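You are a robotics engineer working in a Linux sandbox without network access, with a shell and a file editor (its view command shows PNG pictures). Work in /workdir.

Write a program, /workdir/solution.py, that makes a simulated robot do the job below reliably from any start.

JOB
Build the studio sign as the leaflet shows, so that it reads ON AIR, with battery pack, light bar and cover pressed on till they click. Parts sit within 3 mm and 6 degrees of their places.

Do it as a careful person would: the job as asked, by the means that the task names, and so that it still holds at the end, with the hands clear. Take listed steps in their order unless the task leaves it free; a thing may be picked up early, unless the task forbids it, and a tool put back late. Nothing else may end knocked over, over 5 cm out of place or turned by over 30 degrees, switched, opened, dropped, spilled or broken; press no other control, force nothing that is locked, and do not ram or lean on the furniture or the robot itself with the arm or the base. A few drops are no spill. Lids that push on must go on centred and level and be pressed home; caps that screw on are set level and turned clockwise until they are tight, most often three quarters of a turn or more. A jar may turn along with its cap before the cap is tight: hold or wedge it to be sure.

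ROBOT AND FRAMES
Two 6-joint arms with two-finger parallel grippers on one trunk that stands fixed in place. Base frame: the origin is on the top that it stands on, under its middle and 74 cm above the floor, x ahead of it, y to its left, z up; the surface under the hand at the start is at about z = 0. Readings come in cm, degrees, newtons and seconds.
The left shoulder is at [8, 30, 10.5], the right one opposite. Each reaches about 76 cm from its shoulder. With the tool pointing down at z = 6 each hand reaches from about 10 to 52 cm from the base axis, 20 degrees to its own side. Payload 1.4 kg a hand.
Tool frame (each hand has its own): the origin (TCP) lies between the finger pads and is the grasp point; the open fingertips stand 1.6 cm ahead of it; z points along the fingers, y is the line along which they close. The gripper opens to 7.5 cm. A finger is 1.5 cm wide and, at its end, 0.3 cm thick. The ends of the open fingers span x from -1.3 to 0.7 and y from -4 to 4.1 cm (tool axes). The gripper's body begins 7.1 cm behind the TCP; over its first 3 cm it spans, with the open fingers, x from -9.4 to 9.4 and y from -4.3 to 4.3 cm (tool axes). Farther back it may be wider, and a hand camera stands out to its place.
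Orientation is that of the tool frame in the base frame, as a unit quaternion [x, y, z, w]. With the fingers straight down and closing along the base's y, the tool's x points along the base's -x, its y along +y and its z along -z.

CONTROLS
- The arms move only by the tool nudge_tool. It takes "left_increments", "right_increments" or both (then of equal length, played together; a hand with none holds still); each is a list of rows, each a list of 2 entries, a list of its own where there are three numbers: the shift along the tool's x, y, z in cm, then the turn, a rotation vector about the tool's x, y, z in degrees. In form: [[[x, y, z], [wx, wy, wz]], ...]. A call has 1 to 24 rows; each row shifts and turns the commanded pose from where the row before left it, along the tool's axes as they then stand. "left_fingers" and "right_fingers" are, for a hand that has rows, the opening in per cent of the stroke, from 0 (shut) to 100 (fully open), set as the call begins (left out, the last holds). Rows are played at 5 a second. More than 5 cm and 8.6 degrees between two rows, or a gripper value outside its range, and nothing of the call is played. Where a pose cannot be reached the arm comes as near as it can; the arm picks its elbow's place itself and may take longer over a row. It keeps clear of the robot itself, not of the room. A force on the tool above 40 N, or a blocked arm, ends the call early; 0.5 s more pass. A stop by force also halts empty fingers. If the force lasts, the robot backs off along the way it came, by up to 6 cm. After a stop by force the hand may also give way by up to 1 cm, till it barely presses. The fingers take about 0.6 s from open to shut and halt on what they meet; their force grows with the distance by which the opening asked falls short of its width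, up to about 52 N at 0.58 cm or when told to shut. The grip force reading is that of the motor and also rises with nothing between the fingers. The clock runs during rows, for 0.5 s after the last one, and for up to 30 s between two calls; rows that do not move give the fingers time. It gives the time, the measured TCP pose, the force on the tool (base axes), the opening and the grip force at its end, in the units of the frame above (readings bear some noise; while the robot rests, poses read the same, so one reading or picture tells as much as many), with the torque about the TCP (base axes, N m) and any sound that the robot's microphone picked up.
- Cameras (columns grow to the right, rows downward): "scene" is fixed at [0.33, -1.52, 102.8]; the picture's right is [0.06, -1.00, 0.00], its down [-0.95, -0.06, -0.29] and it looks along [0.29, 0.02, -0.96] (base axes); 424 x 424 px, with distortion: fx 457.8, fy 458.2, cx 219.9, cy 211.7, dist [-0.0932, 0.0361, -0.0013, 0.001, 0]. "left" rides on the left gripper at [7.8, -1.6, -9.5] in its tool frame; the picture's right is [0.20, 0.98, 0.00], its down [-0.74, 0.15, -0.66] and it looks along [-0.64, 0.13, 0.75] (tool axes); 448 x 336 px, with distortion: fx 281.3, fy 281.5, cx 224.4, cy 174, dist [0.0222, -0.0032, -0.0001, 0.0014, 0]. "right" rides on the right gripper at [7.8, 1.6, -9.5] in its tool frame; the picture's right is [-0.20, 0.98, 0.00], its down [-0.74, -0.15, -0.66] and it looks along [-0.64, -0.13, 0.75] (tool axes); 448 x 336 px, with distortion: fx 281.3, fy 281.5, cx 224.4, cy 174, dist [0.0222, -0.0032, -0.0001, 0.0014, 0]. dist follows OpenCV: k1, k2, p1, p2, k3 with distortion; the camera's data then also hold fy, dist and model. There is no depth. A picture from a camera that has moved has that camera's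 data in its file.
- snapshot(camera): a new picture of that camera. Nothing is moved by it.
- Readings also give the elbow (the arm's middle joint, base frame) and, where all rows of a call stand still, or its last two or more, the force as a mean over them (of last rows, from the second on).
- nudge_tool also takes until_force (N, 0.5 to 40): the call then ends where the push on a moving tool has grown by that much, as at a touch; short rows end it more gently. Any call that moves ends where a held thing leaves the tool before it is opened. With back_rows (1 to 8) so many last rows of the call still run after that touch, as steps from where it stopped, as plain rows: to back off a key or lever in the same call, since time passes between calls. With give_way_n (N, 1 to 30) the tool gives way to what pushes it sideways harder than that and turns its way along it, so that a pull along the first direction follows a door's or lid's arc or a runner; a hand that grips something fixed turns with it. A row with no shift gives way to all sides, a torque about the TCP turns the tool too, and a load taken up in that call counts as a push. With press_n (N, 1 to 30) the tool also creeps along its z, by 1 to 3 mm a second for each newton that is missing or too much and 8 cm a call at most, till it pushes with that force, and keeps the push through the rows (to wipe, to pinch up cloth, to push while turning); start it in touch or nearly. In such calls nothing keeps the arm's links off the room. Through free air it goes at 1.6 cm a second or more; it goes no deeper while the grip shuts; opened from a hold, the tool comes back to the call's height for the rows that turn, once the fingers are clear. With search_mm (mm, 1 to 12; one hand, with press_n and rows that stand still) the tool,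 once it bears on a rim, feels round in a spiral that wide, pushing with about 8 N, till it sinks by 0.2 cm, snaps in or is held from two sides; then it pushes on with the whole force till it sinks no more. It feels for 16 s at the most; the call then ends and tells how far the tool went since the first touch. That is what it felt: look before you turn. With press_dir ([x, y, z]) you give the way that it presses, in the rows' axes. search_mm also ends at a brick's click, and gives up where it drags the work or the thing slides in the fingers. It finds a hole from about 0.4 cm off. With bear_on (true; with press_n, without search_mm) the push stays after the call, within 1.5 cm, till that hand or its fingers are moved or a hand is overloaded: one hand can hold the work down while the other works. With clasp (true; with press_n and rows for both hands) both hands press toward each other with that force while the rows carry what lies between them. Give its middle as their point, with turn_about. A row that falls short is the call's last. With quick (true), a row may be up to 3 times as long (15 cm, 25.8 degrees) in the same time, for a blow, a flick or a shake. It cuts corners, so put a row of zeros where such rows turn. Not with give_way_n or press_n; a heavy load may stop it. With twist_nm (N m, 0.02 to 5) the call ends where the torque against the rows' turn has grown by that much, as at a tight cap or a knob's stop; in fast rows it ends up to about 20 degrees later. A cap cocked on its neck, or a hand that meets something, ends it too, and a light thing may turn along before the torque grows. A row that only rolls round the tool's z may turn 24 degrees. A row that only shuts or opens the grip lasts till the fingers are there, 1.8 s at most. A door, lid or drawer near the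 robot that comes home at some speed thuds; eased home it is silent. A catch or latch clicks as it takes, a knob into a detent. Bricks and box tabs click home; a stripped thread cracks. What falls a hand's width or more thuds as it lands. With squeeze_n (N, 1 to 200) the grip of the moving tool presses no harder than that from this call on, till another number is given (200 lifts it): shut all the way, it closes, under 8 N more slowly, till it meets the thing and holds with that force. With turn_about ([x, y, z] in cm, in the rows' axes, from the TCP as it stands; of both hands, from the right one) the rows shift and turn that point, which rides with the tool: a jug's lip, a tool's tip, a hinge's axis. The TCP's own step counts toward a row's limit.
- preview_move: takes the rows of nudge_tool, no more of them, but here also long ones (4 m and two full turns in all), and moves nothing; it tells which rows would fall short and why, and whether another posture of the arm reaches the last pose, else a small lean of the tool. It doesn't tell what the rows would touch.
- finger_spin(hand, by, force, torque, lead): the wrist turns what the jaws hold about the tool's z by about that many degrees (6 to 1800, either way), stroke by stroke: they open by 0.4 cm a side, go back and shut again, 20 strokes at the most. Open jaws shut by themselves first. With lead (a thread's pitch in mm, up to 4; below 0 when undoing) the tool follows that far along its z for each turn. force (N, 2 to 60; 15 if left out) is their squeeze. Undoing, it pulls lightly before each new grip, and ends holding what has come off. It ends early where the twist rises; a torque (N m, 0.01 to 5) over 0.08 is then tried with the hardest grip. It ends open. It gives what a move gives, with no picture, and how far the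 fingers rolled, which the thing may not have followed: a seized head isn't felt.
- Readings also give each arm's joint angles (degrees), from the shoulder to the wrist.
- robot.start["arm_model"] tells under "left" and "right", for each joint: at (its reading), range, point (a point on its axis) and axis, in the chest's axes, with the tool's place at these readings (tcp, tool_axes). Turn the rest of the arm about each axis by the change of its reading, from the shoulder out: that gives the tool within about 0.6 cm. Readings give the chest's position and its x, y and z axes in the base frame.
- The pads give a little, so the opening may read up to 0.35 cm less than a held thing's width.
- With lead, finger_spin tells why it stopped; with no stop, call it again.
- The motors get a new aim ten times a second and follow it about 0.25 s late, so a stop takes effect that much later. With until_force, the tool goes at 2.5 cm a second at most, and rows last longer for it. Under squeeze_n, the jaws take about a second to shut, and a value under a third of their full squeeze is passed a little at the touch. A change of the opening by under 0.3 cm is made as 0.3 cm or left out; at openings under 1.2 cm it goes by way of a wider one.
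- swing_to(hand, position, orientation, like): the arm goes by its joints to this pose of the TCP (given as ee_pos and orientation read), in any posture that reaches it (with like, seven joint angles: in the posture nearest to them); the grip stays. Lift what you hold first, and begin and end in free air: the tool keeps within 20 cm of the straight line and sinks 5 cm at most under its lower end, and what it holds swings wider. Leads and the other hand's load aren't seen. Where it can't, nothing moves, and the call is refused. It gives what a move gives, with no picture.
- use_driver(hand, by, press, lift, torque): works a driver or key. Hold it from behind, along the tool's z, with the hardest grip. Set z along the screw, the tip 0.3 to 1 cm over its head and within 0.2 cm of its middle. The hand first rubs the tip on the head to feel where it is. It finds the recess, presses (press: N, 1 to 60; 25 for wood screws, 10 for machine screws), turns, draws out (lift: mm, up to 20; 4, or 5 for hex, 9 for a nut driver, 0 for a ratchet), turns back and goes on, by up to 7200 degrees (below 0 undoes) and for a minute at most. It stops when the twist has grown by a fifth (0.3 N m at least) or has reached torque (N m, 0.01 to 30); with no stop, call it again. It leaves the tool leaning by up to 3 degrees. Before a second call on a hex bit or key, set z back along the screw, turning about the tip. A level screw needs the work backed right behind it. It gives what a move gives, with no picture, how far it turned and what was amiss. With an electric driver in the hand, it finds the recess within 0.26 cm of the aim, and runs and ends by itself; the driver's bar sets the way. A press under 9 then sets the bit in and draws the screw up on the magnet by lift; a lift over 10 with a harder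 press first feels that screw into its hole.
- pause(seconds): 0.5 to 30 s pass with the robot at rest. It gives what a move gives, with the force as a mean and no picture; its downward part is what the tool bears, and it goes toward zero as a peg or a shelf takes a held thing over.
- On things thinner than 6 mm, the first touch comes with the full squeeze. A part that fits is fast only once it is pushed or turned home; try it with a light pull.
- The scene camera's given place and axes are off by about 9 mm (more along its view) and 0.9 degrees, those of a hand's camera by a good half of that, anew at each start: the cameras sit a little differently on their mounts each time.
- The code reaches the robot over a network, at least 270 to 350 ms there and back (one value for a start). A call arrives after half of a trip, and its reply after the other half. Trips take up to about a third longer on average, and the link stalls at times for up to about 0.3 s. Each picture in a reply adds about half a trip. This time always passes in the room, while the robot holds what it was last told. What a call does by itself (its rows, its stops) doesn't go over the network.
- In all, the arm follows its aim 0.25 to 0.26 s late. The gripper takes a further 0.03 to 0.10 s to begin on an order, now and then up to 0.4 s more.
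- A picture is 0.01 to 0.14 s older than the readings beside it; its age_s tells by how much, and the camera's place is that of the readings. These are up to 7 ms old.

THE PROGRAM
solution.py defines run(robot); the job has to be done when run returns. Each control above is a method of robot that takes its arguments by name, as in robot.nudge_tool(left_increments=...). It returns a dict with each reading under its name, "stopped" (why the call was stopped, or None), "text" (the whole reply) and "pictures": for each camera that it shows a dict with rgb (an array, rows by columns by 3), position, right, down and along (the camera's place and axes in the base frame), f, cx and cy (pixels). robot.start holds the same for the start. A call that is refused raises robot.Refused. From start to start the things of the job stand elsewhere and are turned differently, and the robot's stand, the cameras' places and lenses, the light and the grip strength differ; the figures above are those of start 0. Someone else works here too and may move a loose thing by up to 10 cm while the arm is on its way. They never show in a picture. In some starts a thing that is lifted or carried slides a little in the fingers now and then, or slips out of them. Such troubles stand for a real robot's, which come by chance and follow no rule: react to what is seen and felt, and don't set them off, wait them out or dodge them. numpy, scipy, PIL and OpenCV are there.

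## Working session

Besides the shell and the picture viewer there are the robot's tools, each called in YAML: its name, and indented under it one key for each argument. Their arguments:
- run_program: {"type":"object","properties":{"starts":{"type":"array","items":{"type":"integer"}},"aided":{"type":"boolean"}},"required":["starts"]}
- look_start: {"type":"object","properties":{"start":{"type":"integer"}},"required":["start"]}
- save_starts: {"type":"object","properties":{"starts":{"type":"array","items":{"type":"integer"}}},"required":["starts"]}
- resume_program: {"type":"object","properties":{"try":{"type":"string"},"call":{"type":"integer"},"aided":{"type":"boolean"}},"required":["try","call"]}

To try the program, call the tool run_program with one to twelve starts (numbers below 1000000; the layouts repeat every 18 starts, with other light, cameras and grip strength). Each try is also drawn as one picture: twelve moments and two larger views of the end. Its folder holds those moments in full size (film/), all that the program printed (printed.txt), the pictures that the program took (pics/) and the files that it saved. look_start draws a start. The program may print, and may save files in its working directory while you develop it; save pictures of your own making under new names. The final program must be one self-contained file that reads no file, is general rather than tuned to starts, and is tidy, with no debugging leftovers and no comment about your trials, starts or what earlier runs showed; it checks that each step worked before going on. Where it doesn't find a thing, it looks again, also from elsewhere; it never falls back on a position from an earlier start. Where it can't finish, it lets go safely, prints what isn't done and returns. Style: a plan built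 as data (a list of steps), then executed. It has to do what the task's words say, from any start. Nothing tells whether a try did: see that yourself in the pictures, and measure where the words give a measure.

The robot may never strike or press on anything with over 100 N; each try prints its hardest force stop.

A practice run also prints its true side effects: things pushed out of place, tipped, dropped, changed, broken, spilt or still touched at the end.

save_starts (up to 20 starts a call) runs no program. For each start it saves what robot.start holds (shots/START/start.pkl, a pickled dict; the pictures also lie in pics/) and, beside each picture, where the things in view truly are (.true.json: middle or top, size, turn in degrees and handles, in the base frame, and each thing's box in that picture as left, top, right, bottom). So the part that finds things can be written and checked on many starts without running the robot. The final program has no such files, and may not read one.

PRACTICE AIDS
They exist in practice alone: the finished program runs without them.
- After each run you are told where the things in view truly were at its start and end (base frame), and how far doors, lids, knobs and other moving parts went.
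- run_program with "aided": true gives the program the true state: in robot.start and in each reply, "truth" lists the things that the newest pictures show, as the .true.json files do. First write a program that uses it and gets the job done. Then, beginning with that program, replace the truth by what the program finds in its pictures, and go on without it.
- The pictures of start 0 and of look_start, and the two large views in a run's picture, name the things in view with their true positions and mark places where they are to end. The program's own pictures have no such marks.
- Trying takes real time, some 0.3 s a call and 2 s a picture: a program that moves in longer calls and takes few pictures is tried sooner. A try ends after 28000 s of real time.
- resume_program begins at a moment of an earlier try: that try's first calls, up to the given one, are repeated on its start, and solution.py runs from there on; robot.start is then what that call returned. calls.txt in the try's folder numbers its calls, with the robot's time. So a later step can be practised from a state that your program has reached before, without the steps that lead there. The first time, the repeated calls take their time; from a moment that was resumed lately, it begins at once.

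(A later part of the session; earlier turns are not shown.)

```bash
cd /workdir; cat src/h_world.py src/i_eyes.py
```

```text
# ---------------------------------------------------------------- the work space and travel through it

BOARD = box((-BOARD_HALF[0], -BOARD_HALF[1], -1), (*BOARD_HALF, BOARD_TOP))
PLINTH = box((PLINTH_X - PLINTH_HALF[0], -PLINTH_HALF[1], 0), (PLINTH_X + PLINTH_HALF[0], PLINTH_HALF[1], PLINTH_TOP))
PANEL_CLIPS, COVER_RESTS = shift(0, -18.3, BOARD_TOP), shift(0, -29.5, 1.4)
HOLDERS = ([box((-0.76, -0.99, 0), (0.76, 0.99, POST_TOP), shift(PANEL_X, s * 11.81, 0)) for s in (-1, 1)]
           + [box((-0.34, -0.34, 0), (0.34, 0.34, PIN_TOP), shift(PANEL_X, s * PIN_Y, 0)) for s in (-1, 1)]
           + [box((-1.21, -2.31, BOARD_TOP), (1.21, 2.31, SOCKET_TOP), shift(x, y, 0)) for x, y in SOCKETS]
           + [box((x - 0.9, -1.3, 0), (x + 0.9, 1.3, 2), PANEL_CLIPS) for x in (-7.5, 7.5)]
           + [box((x - 0.6, -3.1, -0.8), (x + 0.6, 3.1, 0), COVER_RESTS) for x in (-9, 9)])
LEAFLET, LEAFLET_HALF = pose(rot(Y, 27), (16, 0, 0)), 21
NEIGHBOURS = [box((36, -150, 0), (50, 150, 100)), box((7.3, 37, 0), (18, 120, 7.5)), box((14, 52, 0), (40, 120, 28)),
              box((-16, -62, 0), (14, -38, 15))]
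FEET = [box((-5.5, -5.5, 0), (5.5, 5.5, 1)), box((-4, -4, 0), (4, 4, 6))] + [
    box((2, y - 10.5, 0), (10, y + 10.5, 1)) for y in (-FOOT_Y, FOOT_Y)]
MAST = box((-2.5, -2.5, 0), (2.5, 2.5, 120))
PARKED = np.array([-80.0, -18, 96, 78, 90, 0])
ABOVE_LOOSE_THINGS = 8.0


class World:
    """The arms, the parts and all that stands in the way, in the frame of the site."""

    def __init__(self, robot):
        self.calibration = Calibration(np.eye(4))
        self.arms = {side: Arm(robot, side, self.calibration) for side in SIDE}
        self.parts = {}
        self.surroundings = []

    def other(self, arm):
        return self.arms["left" if arm.side == "right" else "right"]

    def free_arms(self):
        return [arm for arm in self.arms.values() if arm.part is None]

    def on_bench(self, point):
        """Tells whether a point lies on the stretch of the table between the robot and the wall."""
        return apply(inv(self.calibration.base()), point)[0] > 0 and point[0] < 32 and abs(point[1]) < 58

    def standing(self, skip=()):
        """The parts whose places are known and that no hand holds."""
        held = [arm.part for arm in self.arms.values()]
        return [part for part in self.parts.values() if part.pose is not None and part not in held and part not in skip]

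    def obstacles(self, skip=()):
        base = self.calibration.base()
        return ([BOARD, PLINTH] + HOLDERS + self.surroundings + [(base @ T, half) for T, half in FEET + [MAST]]
                + [(part.pose @ T, half) for part in self.standing(skip) for T, half in part.boxes])

    def rooted(self, arm):
        """What an arm leaves in the way even when it is parked, with the berth that the robot gives it."""
        return [(T, half + 1.2) for T, half in arm.boxes(PARKED)[7:10]]

    def balls(self, arm, postures, opening, load=None):
        """Centres and radii of the balls that fill the hand, its load (balls in the tool frame) and the arm."""
        T, chain = self.calibration.forward(arm.side, postures)
        hand = gripper_balls(arm.mount, opening)
        hand = hand if load is None else np.vstack([hand, load])
        links, radii = link_balls(chain)
        centres = hand[:, :3] @ T[:, :3, :3].transpose(0, 2, 1) + T[:, None, :3, 3]
        return np.concatenate([centres, links], 1), np.append(hand[:, 3], radii), T

    def own_clearance(self, arm, centres, radii):
        """The gap between a hand and its own arm's foot and upper arm."""
        hand, upper = centres[:, :-11], centres[:, -11:-8]
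        foot = apply(self.calibration.base(), [(FOOT_X, SIDE[arm.side] * FOOT_Y, z) for z in (3, 9)])
        own = np.concatenate([upper, np.broadcast_to(foot, (len(centres), 2, 3))], 1)
        return (np.linalg.norm(hand[:, :, None] - own[:, None], axis=3) - radii[:-11, None] - 6).min((1, 2))

    def room(self, arm, postures, opening, obstacles, load=None):
        centres, radii, _ = self.balls(arm, postures, opening, load)
        return np.minimum(clearance(centres, radii, obstacles, 6), self.own_clearance(arm, centres, radii))

    def margin(self, arm, q):
        spread = self.calibration.uncertainty(arm.side, q, self.calibration.forward(arm.side, q)[0][:3, 3])
        return 1.3 + 1.3 * math.sqrt(np.linalg.eigvalsh(spread[:3, :3])[-1])

    def load(self, arm):
        if arm.part is None:
            return None
        return carried(arm.hold, arm.part.balls)

    def route(self, arm, goal):
        """A path that keeps its distance and, but for its ends, stays above the loose things; None if there is none."""
        other = self.other(arm)
        obstacles, load = self.obstacles() + other.boxes(), self.load(arm)
        if other.part is not None:
            obstacles += [(other.pose() @ other.hold @ T, half) for T, half in other.part.boxes]
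        margin = self.margin(arm, goal)

        def measure(postures):
            centres, radii, T = self.balls(arm, postures, arm.opening, load)
            room = np.minimum(clearance(centres, radii, obstacles, margin + 0.1), self.own_clearance(arm, centres, radii))
            return room, (centres[..., 2] - radii).min(1), T[:, :3, 3]

        ends = np.array([arm.q, goal])
        end_room, end_low, end_place = measure(ends)

        def is_free(postures):
            room, low, place = measure(postures)
            away = np.linalg.norm((postures[:, None] - ends) * JOINT_LEVER, axis=2)
            aside = np.linalg.norm((place[:, None] - end_place)[..., :2], axis=2)
            return ((leeway(postures) >= min(2, leeway(ends).min() - 1))
                    & (room >= np.minimum(margin, (end_room - 0.15 + 0.15 * away).min(1)))
                    & (low >= np.minimum(ABOVE_LOOSE_THINGS, (end_low - 1.5 + 0.7 * aside).min(1))))

        return find_path(arm.q, goal, is_free)

    def way(self, arm, goal, make_way=True):
        """A path to a posture, or None; the other arm makes way if it must and may."""
        if leeway(goal) < -2:
            return None
        other = self.other(arm)
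        may_move = make_way and np.abs(other.q - PARKED).max() > 5
        centres, radii, _ = self.balls(arm, goal[None], arm.opening, self.load(arm))
        crowded = may_move and clearance(centres, radii, other.boxes(), table=-math.inf)[0] < 4
        path = None if crowded else self.route(arm, goal)
        if path is None and may_move:
            self.travel(other, PARKED, False)
            path = self.route(arm, goal)
        return path

    def go_along(self, arm, path):
        if not arm.sweep(path, 3.4 if arm.part is None else 2.6):
            raise Trouble(f"the {arm.side} arm was stopped on its way: {arm.hitch}")

    def travel(self, arm, goal, make_way=True):
        path = self.way(arm, goal, make_way)
        if path is None:
            raise Trouble(f"no free way for the {arm.side} arm")
        self.go_along(arm, path)

    def park(self):
        for arm in self.arms.values():
            if np.abs(arm.q - PARKED).max() > 5:
                self.travel(arm, PARKED)


# ---------------------------------------------------------------- looking

def corners(obstacle):
    T, half = obstacle
    return apply(T, lattice(*[(-h, h) for h in half]))


def blueness(rgb):
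    r, g, b = np.moveaxis(rgb, -1, 0)
    return np.clip((np.minimum(b - r, 2 * (g - r)) / (r + g + b + 10) - 0.03) / 0.04, -1, 1)


def find_board(view):
    """The board's pose in the frame of the view, from its colour; None if nothing like it is seen."""
    xs, ys = np.arange(-5, 80, 0.5), np.arange(-85, 85, 0.5)
    pixels = view.project(lattice(xs, ys, [BOARD_TOP])).reshape(len(xs), len(ys), 2)
    top_view = (view.lookup(blueness(view.rgb), pixels) * view.lookup(view.free, pixels)).astype(np.float32)
    best = (1500, None)
    for turn in range(-20, 21, 2):
        local = lattice(np.arange(-22, 22.1, 0.5), np.arange(-42, 42.1, 0.5), [0]) @ rot(Z, turn)
        beyond = (np.abs(local[:, :2]) - BOARD_HALF).max(1)
        plinth = (np.abs(local[:, :2] - (PLINTH_X, 0)) < PLINTH_HALF).all(1)
        template = np.where(plinth, -1, np.where(beyond < 0, 1, -1.0 * (beyond < 3))).reshape(89, 169)
        match = cv2.matchTemplate(top_view, template.astype(np.float32), cv2.TM_CCORR)
        i, j = np.unravel_index(match.argmax(), match.shape)
        if match[i, j] > best[0]:
            best = (match[i, j], pose(rot(Z, turn), (xs[i] + 22, ys[j] + 42, 0)))
    return best[1]


def tool_orientations():
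    return np.array([rot(Z, turn) @ rot(Y, pitch) @ rot(X, roll) @ DOWN
                     for turn in range(0, 360, 15) for pitch in range(-42, 43, 12) for roll in range(-40, 41, 20)])


ORIENTATIONS = tool_orientations()
SURPRISE = np.diag([0.2, 0.2, 0.2, 0.25, 0.25, 0.25]) ** 2


class Eyes:
    """Takes pictures, ties them to the site and finds places to look from."""

    def __init__(self, robot, world):
        self.robot, self.world = robot, world
        self.scene_pose = None

    def picture(self, camera):
        return View(self.robot.snapshot(camera=camera)["pictures"][camera], camera)

    def occluders(self, skip=()):
        return [(SITE, np.eye(4))] + [(part.shape, part.pose) for part in self.world.standing(skip)] + [
            (arm.part.shape, arm.pose() @ arm.hold) for arm in self.world.arms.values()
            if arm.part is not None and arm.part not in skip]

    def hide_arms(self, view, arms, grow):
        for arm in arms:
            boxes = arm.boxes()
            hulls = [apply(arm.pose(), hull) for hull in finger_hulls(arm.opening)]
            view.free = view.free & ~cover(view, hulls + [corners(b) for b in boxes[:4] + boxes[7:]], grow)

    def match_site(self, view, pivot, covariance):
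        others = self.occluders()[1:]
        return match_edges(lambda motion: edge_samples([view], SITE, np.eye(4), [(shape, motion @ T) for shape, T in others],
                                                       motion), pivot, covariance)

    def find_site(self):
        """Finds the board in the scene picture, and from it where the robot stands."""
        view = self.picture("scene")
        self.hide_arms(view, self.world.arms.values(), 4)
        board = find_board(view)
        if board is None:
            raise Trouble("the work board is not to be seen")
        given = view.T
        view.T = inv(board) @ given
        motion, _, fit = self.match_site(view, np.zeros(3), np.diag([1, 1, 0.7, 0.7, 0.7, 1.5]) ** 2)
        view.T = inv(motion) @ view.T
        if fit.mean() < 0.3:
            raise Trouble("the work board is not clearly seen")
        self.scene_pose = view.T
        board = given @ inv(view.T)
        ray = board[:3, 3] - given[:3, 3]
        middle = given[:3, 3] - ray * given[2, 3] / ray[2]
        self.world.calibration.stand = inv(pose(rot(Z, rotvec(board[:3, :3])[2]), middle))
        return view

    def scene(self):
        view = self.picture("scene")
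        view.T = self.scene_pose
        self.hide_arms(view, self.world.arms.values(), 2)
        return view

    def calibrate_mount(self, arm):
        shots = []
        for opening in (4.5, 2.0, STROKE):
            arm.fingers(opening)
            shots.append((self.picture(arm.side), arm.opening))
        arm.mount, fit = fit_mount(arm.side, shots)
        return fit

    def look(self, arm):
        """A picture of the arm's camera, placed by the edges of the site, which also calibrates the arm."""
        view = self.picture(arm.side)
        arm.note(inverse(arm.side, view.T @ inv(nominal_mount(arm.side))))
        view.arm = arm
        view.T = arm.pose() @ arm.mount
        view.free = view.frame & ~gripper_mask(view, arm.mount, arm.opening)
        self.hide_arms(view, [self.world.other(arm)], 2)
        self.register(view)
        return view

    def register(self, view):
        """Learns from the site's edges in a view where its arm really is. A poor match calls for a wider search."""
        arm, calibration = view.arm, self.world.calibration
        pivot, doubt = arm.pose()[:3, 3], calibration.uncertainty(arm.side, arm.q, arm.pose()[:3, 3])
        spread = doubt + SURPRISE
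        motion, samples, fit = self.match_site(view, pivot, spread)
        view.fit = 0
        if len(fit) > 250 and fit.mean() < 0.6:
            wider = self.match_site(view, pivot, spread + 25 * SURPRISE)
            if wider[2].mean() > max(0.62, fit.mean() + 0.1):
                motion, samples, fit = wider
                spread = spread + 25 * SURPRISE
                calibration.forget(arm.side)
        if len(fit) < 20 or fit.mean() < (0.45 if np.trace(doubt[:3, :3]) < 1 else 0.62):
            return
        _, points, tangents = samples[0]
        axis = np.abs(tangents).argmax(1)
        sound = np.array([fit[axis == k].sum() > 3 + 0.33 * (axis == k).sum() for k in range(3)])[axis]
        if sound.sum() >= max(15, len(sound) / 2):
            _, H, g, _ = fit_motion([(view, points[sound], tangents[sound])], pivot, spread, (2, 2), motion)
            calibration.learn(arm.side, arm.q, pivot, H, -g)
            view.T, view.fit = arm.pose() @ arm.mount, fit.mean()

    def fit_part(self, part, place, views, covariance):
        """The pose near place that best suits the views, and how well it does (0 to 1)."""
        others = self.occluders([part])
        motion, _, fit = match_edges(lambda motion: edge_samples(views, part.shape, place, others, motion),
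                                     apply(place, part.middle), covariance)
        return motion @ place, fit.mean()

    def measure_held(self, arm, views, slack):
        """Corrects where the part sits in the hand; slack is how far (cm) it may have slid between the pads."""
        tool, hold = arm.pose(), arm.grasp.between_pads(arm.hold)
        lever = apply(hold, arm.part.middle) - (0, 0, 0.5)
        spread = np.diag([slack, 0.04, slack, 0.5, 1 + 8 * slack, 0.5]) ** 2
        J = np.kron(np.eye(2), tool[:3, :3]) @ np.block([[np.eye(3), np.radians(np.cross(np.eye(3), lever)).T],
                                                         [np.zeros((3, 3)), np.eye(3)]])
        place, fit = self.fit_part(arm.part, tool @ hold, views, J @ spread @ J.T)
        if fit > 0.3:
            arm.hold = inv(tool) @ place
        return fit

    def in_sight(self, eye, points, skip=(), screens=()):
        """The share of the points that nothing known hides from the eye."""
        hidden = screened(list(screens) + self.world.surroundings, points, eye)
        for shape, T in self.occluders(skip):
            hidden |= shape.hides(T, points, eye)
        return 1 - hidden.mean()

    def vantages(self, arms, points, distance, dislike, skip=(), keep_clear=()):
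        """Arms and postures that show the points, the best first; dislike rates lines of sight (unit vectors, n by 3)."""
        target, obstacles, found = np.mean(points, 0), self.world.obstacles() + list(keep_clear), []
        for arm in arms:
            costs, postures = [], []
            for scale, column, row in lattice((0.75, 1, 1.25, 1.6, 2.1), (-0.2, 0, 0.2), (-0.18, -0.38)):
                sight = ORIENTATIONS @ arm.mount[:3, :3] @ unit((column, row, 1))
                T = np.tile(np.eye(4), (len(sight), 1, 1))
                T[:, :3, :3] = ORIENTATIONS
                T[:, :3, 3] = target - scale * distance * sight - ORIENTATIONS @ arm.mount[:3, 3]
                q = arm.joints(T)
                usable = (leeway(q) > 3) & (T[:, 2, 3] > ABOVE_LOOSE_THINGS + 1.6)
                local = ((points - T[:, None, :3, 3]) @ ORIENTATIONS - arm.mount[:3, 3]) @ arm.mount[:3, :3]
                u, v = local[..., 0] / local[..., 2], local[..., 1] / local[..., 2]
                framed = (np.abs(u) < 0.72) & (v > -0.56) & ((v < -0.06) | (np.abs(u) < 0.15) & (v < 0.3))
                cost = (dislike(sight) + 2.5 * abs(math.log(scale)) + 2 * abs(column) + 4 * (1 - framed.mean(1))
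                        + np.linalg.norm((q - arm.q) * JOINT_LEVER, axis=1) / 80)
                costs.append(cost[usable])
                postures.append(q[usable])
            costs, postures = np.concatenate(costs), np.vstack(postures)
            mine = []
            for batch in np.array_split(np.argsort(costs), 1 + len(costs) // 200):
                if not len(batch) or len(mine) >= 12 and costs[batch[0]] > sorted(c for c, _, _ in mine)[4] or len(mine) > 80:
                    break
                centres, radii, T = self.world.balls(arm, postures[batch], arm.opening)
                room = self.world.room(arm, postures[batch], arm.opening, obstacles)
                for k in np.flatnonzero(((centres[..., 2] - radii).min(1) > ABOVE_LOOSE_THINGS)
                                        & (room > self.world.margin(arm, postures[batch[0]]) + 0.3)):
                    q = postures[batch[k]]
                    if all(np.abs(q - other).max() > 10 for _, _, other in mine):
                        seen = self.in_sight(apply(T[k], arm.mount[:3, 3]), points, skip, keep_clear)
                        mine.append((costs[batch[k]] + 6 * (1 - seen), arm, q))
            found += mine
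        return [(arm, q) for _, arm, q in sorted(found, key=lambda option: option[0])]

    def go_to_see(self, arms, points, distance, dislike, skip=(), keep_clear=()):
        """Takes one of the arms to where it sees the points well; None if none can get there."""
        tried = []
        for arm, q in self.vantages(arms, points, distance, dislike, skip, keep_clear):
            if len(tried) < 4 and all(other is not arm or np.abs(q - before).max() > 20 for other, before in tried):
                tried.append((arm, q))
                path = self.world.way(arm, q, not keep_clear)
                if path:
                    self.world.go_along(arm, path)
                    return arm
        return None
```

```bash
cd /workdir; cat src/j_plan.py src/k_find.py
```

```text
# ---------------------------------------------------------------- choosing hands and grasps

LIFT, RELEASE_GAP = 3.0, 1.0
APPROACH_GAP = 2.4
PICK_STYLES = ((APPROACH_GAP, 0, 0), (1.3, 0, 1.5), (1.3, 6, 5), (1.3, -6, 5), (1.1, 12, 10), (1.1, -12, 10))
MEETING_TURNS = Rotation.random(1500, random_state=1).as_matrix()
MEETING_PLACES = lattice((24, 31), (-9, 0, 9), (21, 28))


def stand_off(part, grasp):
    """How far the hand goes back from a grasp until its fingertips are well clear of the part."""
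    return apply(inv(grasp.T), part.shape.corners)[:, 2].min().clip(-4.5, 0) * -1 + 3.6


class Option:
    """One way of doing a move, with its cost."""

    def __init__(self, cost, arm, grasp, **details):
        self.cost, self.arm, self.grasp = cost, arm, grasp
        self.__dict__.update(details)


def cheapest(options):
    return min(options, key=lambda option: option.cost, default=None)


class Planner:
    """Works out which hand takes a part, how, and whether it must be set down or handed over on its way."""

    def __init__(self, world):
        self.world = world
        self.rooted = None

    def strain(self, arm, tools):
        """A cost for each run of tool poses (..., k, 4, 4); infinite where one is out of reach."""
        spare = leeway(arm.joints(tools)).min(-1)
        return np.where(spare > 2, 12 / np.maximum(spare, 2), np.inf)

    def tightness(self, arm, tools, opening, obstacles):
        """A cost for poses that lead away from a part, the first of them at the part; infinite where one collides."""
        centres, radii, _ = self.world.balls(arm, arm.joints(tools), opening)
        radii = radii + 0.4 * (radii > 1.5)
        obstacles = obstacles + self.rooted[self.world.other(arm).side]
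        room = np.minimum(clearance(centres, radii, obstacles, 2), self.world.own_clearance(arm, centres, radii))
        return math.inf if room.min() < 0.1 or room[-1] < 0.4 else 1.2 / (room[1:].min() + 0.15)

    def ways_in(self, part, grasp, place, lean=np.eye(4)):
        back = stand_off(part, grasp)
        return np.array([place @ grasp.T @ lean @ shift(0, 0, -d) for d in (0, 1, (1 + back) / 2, back)])

    def pick(self, arm, part, grasp, place, obstacles, styles=PICK_STYLES):
        """The grasp as an option, with a narrower opening or a sideways lean if the room calls for it."""
        if (place @ grasp.T)[2, 2] > -0.3:
            return None
        best = None
        for extra, angle, penalty in styles:
            if best and grasp.cost + penalty > best.cost:
                break
            opening = min(STROKE, grasp.width + extra)
            lean = turn_at(rot(X, angle), FINGERTIP) @ shift(0, 0, -opening / 2 * math.sin(math.radians(abs(angle))))
            tools = self.ways_in(part, grasp, place, lean)
            cost = grasp.cost + penalty + self.strain(arm, np.vstack([tools, [shift(0, 0, LIFT) @ tools[0]]]))
            if np.isfinite(cost):
                cost += self.tightness(arm, tools, opening, obstacles)
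            if cost < (best.cost if best else math.inf):
                best = Option(cost, arm, grasp, opening=opening, lean=lean)
        return best

    def put(self, arm, part, grasp, place, rise, obstacles):
        """The cost of lowering the part onto a place from rise above it, letting go and drawing back."""
        down = np.array([shift(0, 0, h) @ place @ grasp.T for h in (0, 1, rise / 2, rise)])
        away = self.ways_in(part, grasp, place)
        cost = grasp.cost + self.strain(arm, np.vstack([down, away]))
        if np.isfinite(cost):
            cost += max(0, arm.drag(down[-1]) - 8) / 2
        for tools, opening in ((away, grasp.width + RELEASE_GAP), (down, grasp.width)):
            if np.isfinite(cost):
                cost += self.tightness(arm, tools, opening, obstacles) / 2
        return cost

    def survey(self):
        self.rooted = {side: self.world.rooted(arm) for side, arm in self.world.arms.items()}

    def picks(self, part, place):
        self.survey()
        obstacles = self.world.obstacles([part])
        found = [self.pick(arm, part, grasp, place, obstacles) for arm in self.world.arms.values() for grasp in part.grasps]
        return [option for option in found if option]

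    def seatings(self, part, holds=None):
        obstacles = self.world.obstacles([part])
        holds = holds or [(arm, grasp) for arm in self.world.arms.values() for grasp in part.grasps]
        found = [cheapest(Option(self.put(arm, part, grasp, seat, part.depth + 2, obstacles) + 1.5 * grasp.cost,
                                 arm, grasp, seat=seat) for seat in part.seats)
                 for arm, grasp in holds if grasp.T[2, 2] < -0.3]
        return [option for option in found if np.isfinite(option.cost)]

    def spots(self, part, attitude):
        """Free places on the board or the table for the part, turned about the vertical from an attitude."""
        resting = pose(attitude) @ shift(-part.middle)
        resting[2, 3] -= apply(resting, part.shape.corners)[:, 2].min()
        reach = np.linalg.norm(apply(resting, part.shape.corners)[:, :2], axis=1).max()
        points = lattice(np.arange(-24, 12, 2.5), np.arange(-32, 33, 2.5))
        beyond = (np.abs(points) - BOARD_HALF).max(1)
        points = np.column_stack([points, np.where(beyond < 0, BOARD_TOP, 0)])[np.abs(beyond) > min(reach, 3.5) + 0.7]
        turns = np.array([pose(rot(Z, turn)) for turn in range(0, 360, 20)])
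        places = np.array([shift(point) @ turns for point in points]).reshape(-1, 4, 4)
        feeler = np.unique(np.round(apply(resting, part.balls[:, :3]) * (1, 1, 0) / 1.5) * 1.5, axis=0) + (0, 0, 2.4)
        centres = feeler @ places[:, :3, :3].transpose(0, 2, 1) + places[:, None, :3, 3]
        obstacles = [b for b in self.world.obstacles([part]) if b is not BOARD]
        return places[clearance(centres, np.full(len(feeler), 2.3), obstacles) > 0] @ resting

    def relay(self, part, firsts, lasts, attitude=np.eye(3)):
        """The best of the first holds for setting the part down so that one of the last holds can take it up."""
        places, obstacles = self.spots(part, attitude), self.world.obstacles([part])
        firsts, lasts = [sorted((o for o in options if attitude[2] @ o.grasp.T[:3, 2] < -0.3), key=lambda o: o.cost)[:14]
                         for options in (firsts, lasts)]
        if not (len(places) and firsts and lasts):
            return None
        tables = [np.array([o.cost + self.strain(o.arm, (places @ o.grasp.T @ shift(0, 0, -2))[:, None]) for o in options])
                  for options in (firsts, lasts)]
        hope = tables[0].min(0) + tables[1].min(0)
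        best = None
        for k in np.argsort(hope)[:60]:
            if not hope[k] < (best.cost - 1.5 if best else math.inf):
                break
            first = cheapest(Option(firsts[i].cost + self.put(firsts[i].arm, part, firsts[i].grasp, places[k], LIFT, obstacles),
                                    firsts[i].arm, firsts[i].grasp) for i in np.argsort(tables[0][:, k])[:3])
            onward = [(lasts[i].cost, self.pick(lasts[i].arm, part, lasts[i].grasp, places[k], obstacles, PICK_STYLES[:1]))
                      for i in np.argsort(tables[1][:, k])[:3]]
            cost = first.cost + min([c + option.cost for c, option in onward if option], default=math.inf)
            if cost < (best.cost if best else math.inf):
                best = Option(cost, first.arm, first.grasp, move="set down", place=places[k])
        return best

    def hand_gap(self, part, giver, taker):
        """The least gap between two hands on one part, while the one comes and the other leaves."""
        def hand(option, extra, back):
            return carried(option.grasp.T @ shift(0, 0, -back), gripper_balls(option.arm.mount, option.grasp.width + extra))

        holding, taking = hand(giver, 0, 0), hand(taker, 0, 0)
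        return min([ball_gap(holding, hand(taker, APPROACH_GAP, back)) for back in (0, 2.5)]
                   + [ball_gap(taking, hand(giver, RELEASE_GAP, back)) for back in (0, 2.5)])

    def meeting(self, part, giver, taker, places, hope, obstacles):
        """The first of the places where both arms are clear of each other and of the room."""
        for k in np.argsort(hope)[:25]:
            if np.isinf(hope[k]):
                break
            tools = [self.ways_in(part, o.grasp, places[k])[[0, -1]] for o in (giver, taker)]
            if np.isinf(self.strain(giver.arm, tools[0]) + self.strain(taker.arm, tools[1])):
                continue
            postures = [o.arm.joints(T) for o, T in zip((giver, taker), tools)]
            links = [link_boxes(self.world.calibration.forward(o.arm.side, q[0])[1]) for o, q in zip((giver, taker), postures)]
            if all(self.world.room(o.arm, q, o.grasp.width + 2, obstacles + other).min() > 2.5
                   for o, q, other in zip((giver, taker), postures, links[::-1])):
                return k
        return None

    def hand_over(self, part, givers, takers):
        """The best pair of holds, and a place in the air where the part can go from the one to the other."""
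        places = np.tile(np.eye(4), (len(MEETING_PLACES), len(MEETING_TURNS), 1, 1))
        places[..., :3, :3] = MEETING_TURNS
        places[..., :3, 3] = MEETING_PLACES[:, None] - MEETING_TURNS @ part.middle
        places = (self.world.calibration.base() @ places).reshape(-1, 4, 4)
        obstacles, tables, best = self.world.obstacles([part]), {}, None

        def table(option):
            if option not in tables:
                tools = places @ option.grasp.T
                tables[option] = self.strain(option.arm, tools[:, None]) + 2 * (1 + tools[:, 2, 2]) ** 2
            return tables[option]

        pairs = sorted(((a.cost + b.cost, a, b) for a in givers for b in takers if a.arm is not b.arm), key=lambda p: p[0])
        for cost, giver, taker in pairs[:1500]:
            if best and cost + 3 > best.cost:
                break
            between = self.hand_gap(part, giver, taker)
            if between > 0.5:
                hope = table(giver) + table(taker)
                cost += 2 / between
                if cost + hope.min() < (best.cost if best else math.inf):
                    k = self.meeting(part, giver, taker, places, hope, obstacles)
                    if k is not None and cost + hope[k] < (best.cost if best else math.inf):
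                        best = Option(cost + hope[k], giver.arm, giver.grasp, move="hand over", place=places[k], taker=taker)
        return best

    def onward_holds(self, part, seatings):
        """All holds from which one more transfer should lead to a hold for seating."""
        found = []
        for arm in self.world.arms.values():
            takers = sorted((s for s in seatings if s.arm is not arm), key=lambda s: s.cost)[:6]
            for grasp in part.grasps:
                option = Option(grasp.cost + 4, arm, grasp)
                hand = carried(grasp.T, gripper_balls(arm.mount, grasp.width + RELEASE_GAP))
                if (grasp.T[2, 2] < -0.6 and (hand[:, 2] - hand[:, 3]).min() > 0.2
                        or any(self.hand_gap(part, option, taker) > 0.6 for taker in takers)):
                    found.append(option)
        return found

    def next_move(self, part, holds):
        """Of the holds that the part may be in, the best, with what to do next: seat, set down or hand over."""
        self.survey()
        seatings = self.seatings(part)
        options = [Option(hold.cost + s.cost, s.arm, s.grasp, move="seat", seat=s.seat) for hold in holds
                   for s in ([s for s in seatings if (s.arm, s.grasp) == (hold.arm, hold.grasp)]
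                             if hold.grasp in part.grasps else self.seatings(part, [(hold.arm, hold.grasp)]))]

        def consider(search, effort, lasts, *more):
            if holds and lasts and (cheapest(holds).cost + cheapest(lasts).cost + effort + 2
                                    < min([option.cost for option in options], default=math.inf)):
                option = search(part, holds, lasts, *more)
                if option:
                    option.cost += effort
                    options.append(option)

        consider(self.relay, 4, seatings)
        consider(self.hand_over, 3, seatings)
        if not options:
            onward = self.onward_holds(part, seatings)
            sides = [np.eye(3)] + [rot(axis, angle) for axis in (X, Y) for angle in (-90, 90)]
            consider(self.relay, 4, onward, max(sides, key=lambda R: R[2] @ part.pose[2, :3]))
            consider(self.hand_over, 3, onward)
        if not options:
            raise Trouble(f"no way to take the {part.name} to its place")
        return cheapest(options)


# ---------------------------------------------------------------- finding the parts

LEVEL = np.diag([0.35, 0.35, 0.08, 0.6, 0.6, 6]) ** 2
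PROPPED = np.diag([0.5, 0.5, 0.5, 4, 4, 4]) ** 2
VIEW_ERROR = np.diag([0.12, 0.12, 0.12, 0.5, 0.5, 0.5]) ** 2
CLEAR_LEAD, SIDES_TO_TRY = 2.5, 4
OVERVIEWS = lattice((-22, -4, 12), (-30, -10, 10, 28, 44), [1])


def ramp(values, no, yes):
    return np.clip(2 * (values - no) / (yes - no) - 1, -1, 1)


def tints(rgb):
    """Warmth, greenness and lightness, on a log scale."""
    r, g, b = np.moveaxis(np.log(rgb + 4), -1, 0)
    return np.stack([r - b, g - (r + b) / 2, (r + g + b) / 3], -1)


def ground(points):
    """The height of the table, the board or the plinth under points."""
    on_plinth = (np.abs(points[..., :2] - (PLINTH_X, 0)) < PLINTH_HALF).all(-1)
    return np.where(on_plinth, PLINTH_TOP, BOARD_TOP * (np.abs(points[..., :2]) < BOARD_HALF).all(-1))


def skin(view, part, T, spot):
    """The nearest point of the part's body in each small patch of the picture round a spot, and its paint.

    The metal bar mirrors what is round it, so only its upper face counts.
    """
    points, paint, eye = apply(T, part.body), part.paint, view.T[:3, 3]
    if part.lamps is not None:
        above = part.body + part.grain * T[2, :3]
        upper = ((above < part.shape.low) | (above > part.shape.high)).any(1)
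        points, paint = points[upper], paint[upper]
    order = np.linalg.norm(points - eye, axis=1).argsort()
    patches = np.floor(view.project(points[order]) * np.linalg.norm(spot - eye) / (1.5 * part.grain * view.f))
    nearest = order[np.unique(patches @ (1, 1e5), return_index=True)[1]]
    return points[nearest], paint[nearest]


def painted(view, points, paint):
    """How much the picture looks like the paint at each of the points."""
    return view.lookup(view.likeness, view.project(points), paint)


class Guess:
    """A pose that a part may be in, near a spot, and how well it suits the last view that it was held against."""

    def __init__(self, part, T, spot=None):
        self.part, self.T = part, T
        self.spot = apply(T, part.middle) if spot is None else spot
        self.doubt, self.merit, self.edges, self.colour, self.shown = PROPPED, 0, 0, 0, 0

    def fitted(self, view, others, doubt, thorough=False):
        """A new guess, moved onto the edges in the view as far as the doubt allows."""
        part, pivot = self.part, apply(self.T, self.part.middle)
        if view.arm:
            doubt = doubt + view.arm.calibration.uncertainty(view.arm.side, view.arm.q, pivot)

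        def sampler(motion):
            return edge_samples([view], part.shape, self.T, others, motion)

        if thorough:
            motion = match_edges(sampler, pivot, doubt)[0]
        else:
            reaches = [r for r in (8, 6, 4, 4) if r < 0.5 * view.f / np.linalg.norm(pivot - view.T[:3, 3])]
            motion = fit_motion(sampler(np.eye(4)), pivot, doubt, reaches + [3, 3])[0]
        motion, H, _, fit = fit_motion(sampler(motion), pivot, doubt, (2, 2), motion)
        step, prior = untwist(motion, pivot), np.linalg.inv(doubt)
        guess = Guess(part, motion @ self.T, self.spot).rated(view, others)
        guess.doubt = np.linalg.inv(prior + H / 8) + VIEW_ERROR
        guess.edges = fit.sum() / max(len(fit), 20)
        guess.merit += 0.5 * part.grain * (fit - 0.4).sum() - 0.08 * step @ prior @ step
        return guess

    def rated(self, view, others):
        """Rates the guess by the colours alone."""
        part, eye = self.part, view.T[:3, 3]
        points, paint = skin(view, part, self.T, self.spot)
        colours = painted(view, points, paint)
        for shape, T in others:
            colours[shape.hides(T, points, eye)] = 0
        self.shown = (colours != 0).mean()
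        self.colour = colours.sum() / max(np.count_nonzero(colours), 15)
        self.merit = colours.sum() * (1.5 * part.grain) ** 2 + self.lit(view, others)
        return self

    def lit(self, view, others):
        """How many lamps show where they should, less how many do not."""
        if self.part.lamps is None or self.T[:3, 2] @ unit(view.T[:3, 3] - self.T[:3, 3]) < 0.3:
            return 0
        lamps = apply(self.T, self.part.lamps)
        hidden = np.any([shape.hides(T, lamps, view.T[:3, 3]) for shape, T in others], 0)
        return (painted(view, lamps, YELLOW) * ~hidden).sum()

    def sound(self):
        return self.edges > 0.5 and self.colour > 0.4


def rough_guesses(view, part, spot, reach, each):
    """For each way of resting, so many different poses near a spot whose paint suits the picture best."""
    steps = 1.5 * part.grain * np.arange(-(reach // (1.5 * part.grain)), reach // (1.5 * part.grain) + 1)
    places = lattice(spot[0] + steps, spot[1] + steps, [0])
    places[:, 2] = ground(places)
    middle, found = places[len(places) // 2], []
    for rest in part.rests:
        guesses = []
        for turn in range(0, 180 if len(part.symmetries) > 1 and abs(rest[2, 2]) > 0.9 else 360, 4 if part.long else 10):
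            T = pose(rot(Z, turn)) @ rest
            points, paint = skin(view, part, shift(middle) @ T, spot)
            scores = painted(view, points - middle + places[:, None], paint).sum(1)
            guesses.append(Guess(part, shift(places[scores.argmax()]) @ T, spot))
            guesses[-1].merit = scores.max() * (1.5 * part.grain) ** 2
        found += best_of(guesses, each)
    return found


def best_of(guesses, count):
    """The best guesses that are not alike."""
    kept = []
    for guess in sorted(guesses, key=lambda guess: -guess.merit):
        if len(kept) < count and all(guess.part is not other.part or guess.part.apart(guess.T, other.T) > 1.2 for other in kept):
            kept.append(guess)
    return kept


class Finder:
    """Finds loose parts by their colour and tells them apart by their shape."""

    def __init__(self, world, eyes):
        self.world, self.eyes = world, eyes
        self.blues = {"scene": [], "left": [], "right": []}

    def study(self, view, sought):
        """Rates every pixel for each paint, from -1 to 1, but no higher than 0 where something else is known to be."""
        tint, blue = tints(view.rgb), (blueness(view.rgb) > 0.9) & view.free
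        if blue.sum() > 2000:
            self.blues[view.camera].append(np.median(tint[blue], 0))
        board = np.median(self.blues[view.camera] or sum(self.blues.values(), []), 0)
        warm, green, light = np.moveaxis(tint - board, -1, 0)
        on_board = cover(view, [corners(BOARD)[1::2] * (0.97, 0.99, 1)], 0) & ~cover(view, [corners(PLINTH)], 3)
        grey = np.minimum.reduce([ramp(warm, 0.18, 0.36), ramp(warm - 0.25 * on_board, 0.8, 0.66), ramp(abs(green), 0.16, 0.08)])
        likeness = np.stack([np.minimum(grey, ramp(light, -0.8, -0.4)), ramp(green, 0.15, 0.35),
                             np.maximum(np.minimum(grey, ramp(light, 0.2, -0.2)), ramp(light, -0.5, -0.9)),
                             ramp(green, -0.2, -0.45), np.minimum(ramp(green, 0.04, 0.14), ramp(warm, 0.4, 0.6))], -1)
        feet = [(self.world.calibration.base() @ T, half) for T, half in FEET]
        known = cover(view, [corners(b) for b in self.world.surroundings + feet]
                      + [[(*xy, PLINTH_TOP) for xy in slot] for slot in SLOTS], 1)
        known |= cover(view, [corners(b) for b in HOLDERS], 1) & (light < 0.5)
        for colour in range(YELLOW):
            alike = [apply(part.pose, part.shape.corners) for part in self.world.standing(sought) if colour in part.paint]
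            likeness[(known | cover(view, alike, 1)) & (likeness[..., colour] > 0), colour] = 0
        view.likeness, view.bright = (likeness * view.free[..., None]).astype(np.float32), light > 0.3
        return view

    def find_leaflet(self, view):
        """Finds the leaflet on its easel behind the board; if it does not show, its whole row is kept out of."""
        self.world.surroundings = list(NEIGHBOURS)
        self.study(view, [])
        across = np.arange(-LEAFLET_HALF - 3, LEAFLET_HALF + 3.1, 0.25)
        strip = apply(LEAFLET, lattice([0], across, (0.6, 1.2, 1.8, 2.4)))
        weights = np.repeat(np.where(np.abs(across) < LEAFLET_HALF, 1, -1), 4)
        places = np.arange(-15, 15, 0.25)
        scores = painted(view, strip + places[:, None, None] * Y, WHITE) @ weights / len(weights)
        y, half = (places[scores.argmax()], LEAFLET_HALF + 0.4) if scores.max() > 0.4 else (0, LEAFLET_HALF + 9)
        self.world.surroundings.append(box((-0.3, y - half, 0), (15, y + half, 30), LEAFLET))

    def patches(self, view, parts):
        """The middles of the patches of the parts' colour that nothing known accounts for, the largest first."""
        part, size = parts[0], 4 if view.arm else 2
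        mask = (self.study(view, parts).likeness[..., part.colour] > 0) & (view.bright | (part.colour != WHITE))
        labels, count = ndimage.label(ndimage.binary_opening(mask, np.ones((size, size))), np.ones((3, 3)))
        height = np.mean([apply(rest, part.middle)[2] for rest in part.rests]) + BOARD_TOP
        found = []
        for label in range(1, count + 1):
            points = view.at_height(np.argwhere(labels == label)[:, ::-1], height)
            spot, length = points.mean(0), np.linalg.norm(np.ptp(points, axis=0))
            area = len(points) * (np.linalg.norm(spot - view.T[:3, 3]) / view.f) ** 2
            if (area > 4 and length > 7 if part.long else area > 0.8 and length < 16) and self.world.on_bench(spot):
                found.append((area, spot))
        return [spot for _, spot in sorted(found, key=lambda patch: -patch[0])]

    def identify(self, view, parts, spot, hint=None):
        """The best guesses for what a close view shows at a spot."""
        others = self.eyes.occluders(parts)
        rough = [guess for part in parts for guess in rough_guesses(view, part, spot, 2.5, 4)]
        level = best_of([guess.fitted(view, others, LEVEL) for guess in rough], 8)
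        propped = [guess.fitted(view, others, PROPPED, rank < 3) for rank, guess in enumerate([hint] * bool(hint) + level)]
        for guess in propped:
            guess.merit -= 1
        return best_of(level + propped, 2)

    def inspect(self, hint, parts):
        """Looks at what seems to be one of the parts from close by, from more sides if need be, and notes what it is."""
        sights, best, lead = [], None, 0
        for _ in range(SIDES_TO_TRY):
            part, T = hint.part, hint.T
            face = T[:3, 1 if part.shape.high[2] > 5 else 2]

            def dislike(sight):
                return (12 * (np.abs(sight @ face) - 0.77) ** 2 + 4 * (sight @ T[:3, 0]) ** 2
                        + sum(4 * np.exp(-((sight - old) ** 2).sum(1) / 0.25) for old in sights))

            arm = self.eyes.go_to_see(self.world.free_arms(), apply(T, part.shape.corners), 26 if part.long else 16, dislike, parts)
            if arm is None:
                break
            view, spot = self.study(self.eyes.look(arm), parts), apply(T, part.middle)
            sights.append(unit(spot - view.T[:3, 3]))
            first, second = self.identify(view, parts, spot, Guess(part, T))
            print('   inspect', arm.side, '%.2f' % view.fit, spot, *[describe(g) for g in (first, second)])  #DBG
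            if first.sound() and first.shown > 0.5 and first.merit - second.merit > lead:
                best, lead = first, first.merit - second.merit
            if lead > CLEAR_LEAD or first.colour < 0 and len(sights) > 1:
                break
            if first.colour > 0.3:
                hint = first
        if best:
            best.part.pose, best.part.doubt = best.T, best.doubt

    def outlooks(self, near):
        """Views to search, with ever more effort: from above as things are, with the arms aside, then from the hands."""
        yield self.eyes.scene()
        self.world.park()
        yield self.eyes.scene()
        for place in sorted(OVERVIEWS, key=lambda place: np.linalg.norm(place - near)):
            arm = self.eyes.go_to_see(self.world.free_arms(), place + lattice((-6, 6), (-9, 9), [0]), 32,
                                      lambda sight: 6 * (1 + sight[:, 2]))
            if arm:
                yield self.eyes.look(arm)
                yield self.eyes.scene()

    def missing(self, part):
        """The parts that have not been seen from close by and look like this one from afar."""
        return [other for other in self.world.parts.values()
                if other.doubt is None and (other.colour, other.long) == (part.colour, part.long)]

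    def search(self, view, part, tried):
        """Inspects all in a view that looks like the part; no spot is tried more than twice."""
        done = []
        while self.missing(part):
            parts = self.missing(part)
            spots = [spot for spot in self.patches(view, parts)
                     if sum(np.linalg.norm((spot - old)[:2]) < 1.5 for old in tried + done) < 2]
            if not spots:
                return
            done.append(spots[0])
            tried.append(spots[0])
            rough = [guess for some in parts for guess in rough_guesses(view, some, spots[0], 5 if part.long else 2, 1)]
            hint = best_of(rough, 1)[0]
            if hint.merit > 1.5:
                self.inspect(hint, parts)

    def locate(self, part):
        """Makes sure that the part's pose is known from a close look. Letters that turn up on the way are noted too."""
        if part.doubt is None and part.pose is not None:
            self.inspect(Guess(part, part.pose), [part])
        if part.doubt is not None:
            return
        part.lose(part.last_pose if part.pose is None else part.pose)
        tried = []
        for count, view in enumerate(self.outlooks(np.zeros(3) if part.last_pose is None else part.last_pose[:3, 3])):
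            self.search(view, part, tried)
            if count == 1 and part.doubt is None and part.last_pose is not None:
                self.inspect(Guess(part, part.last_pose), self.missing(part))
            if part.doubt is not None:
                return
        raise Trouble(f"the {part.name} is nowhere to be seen")
```

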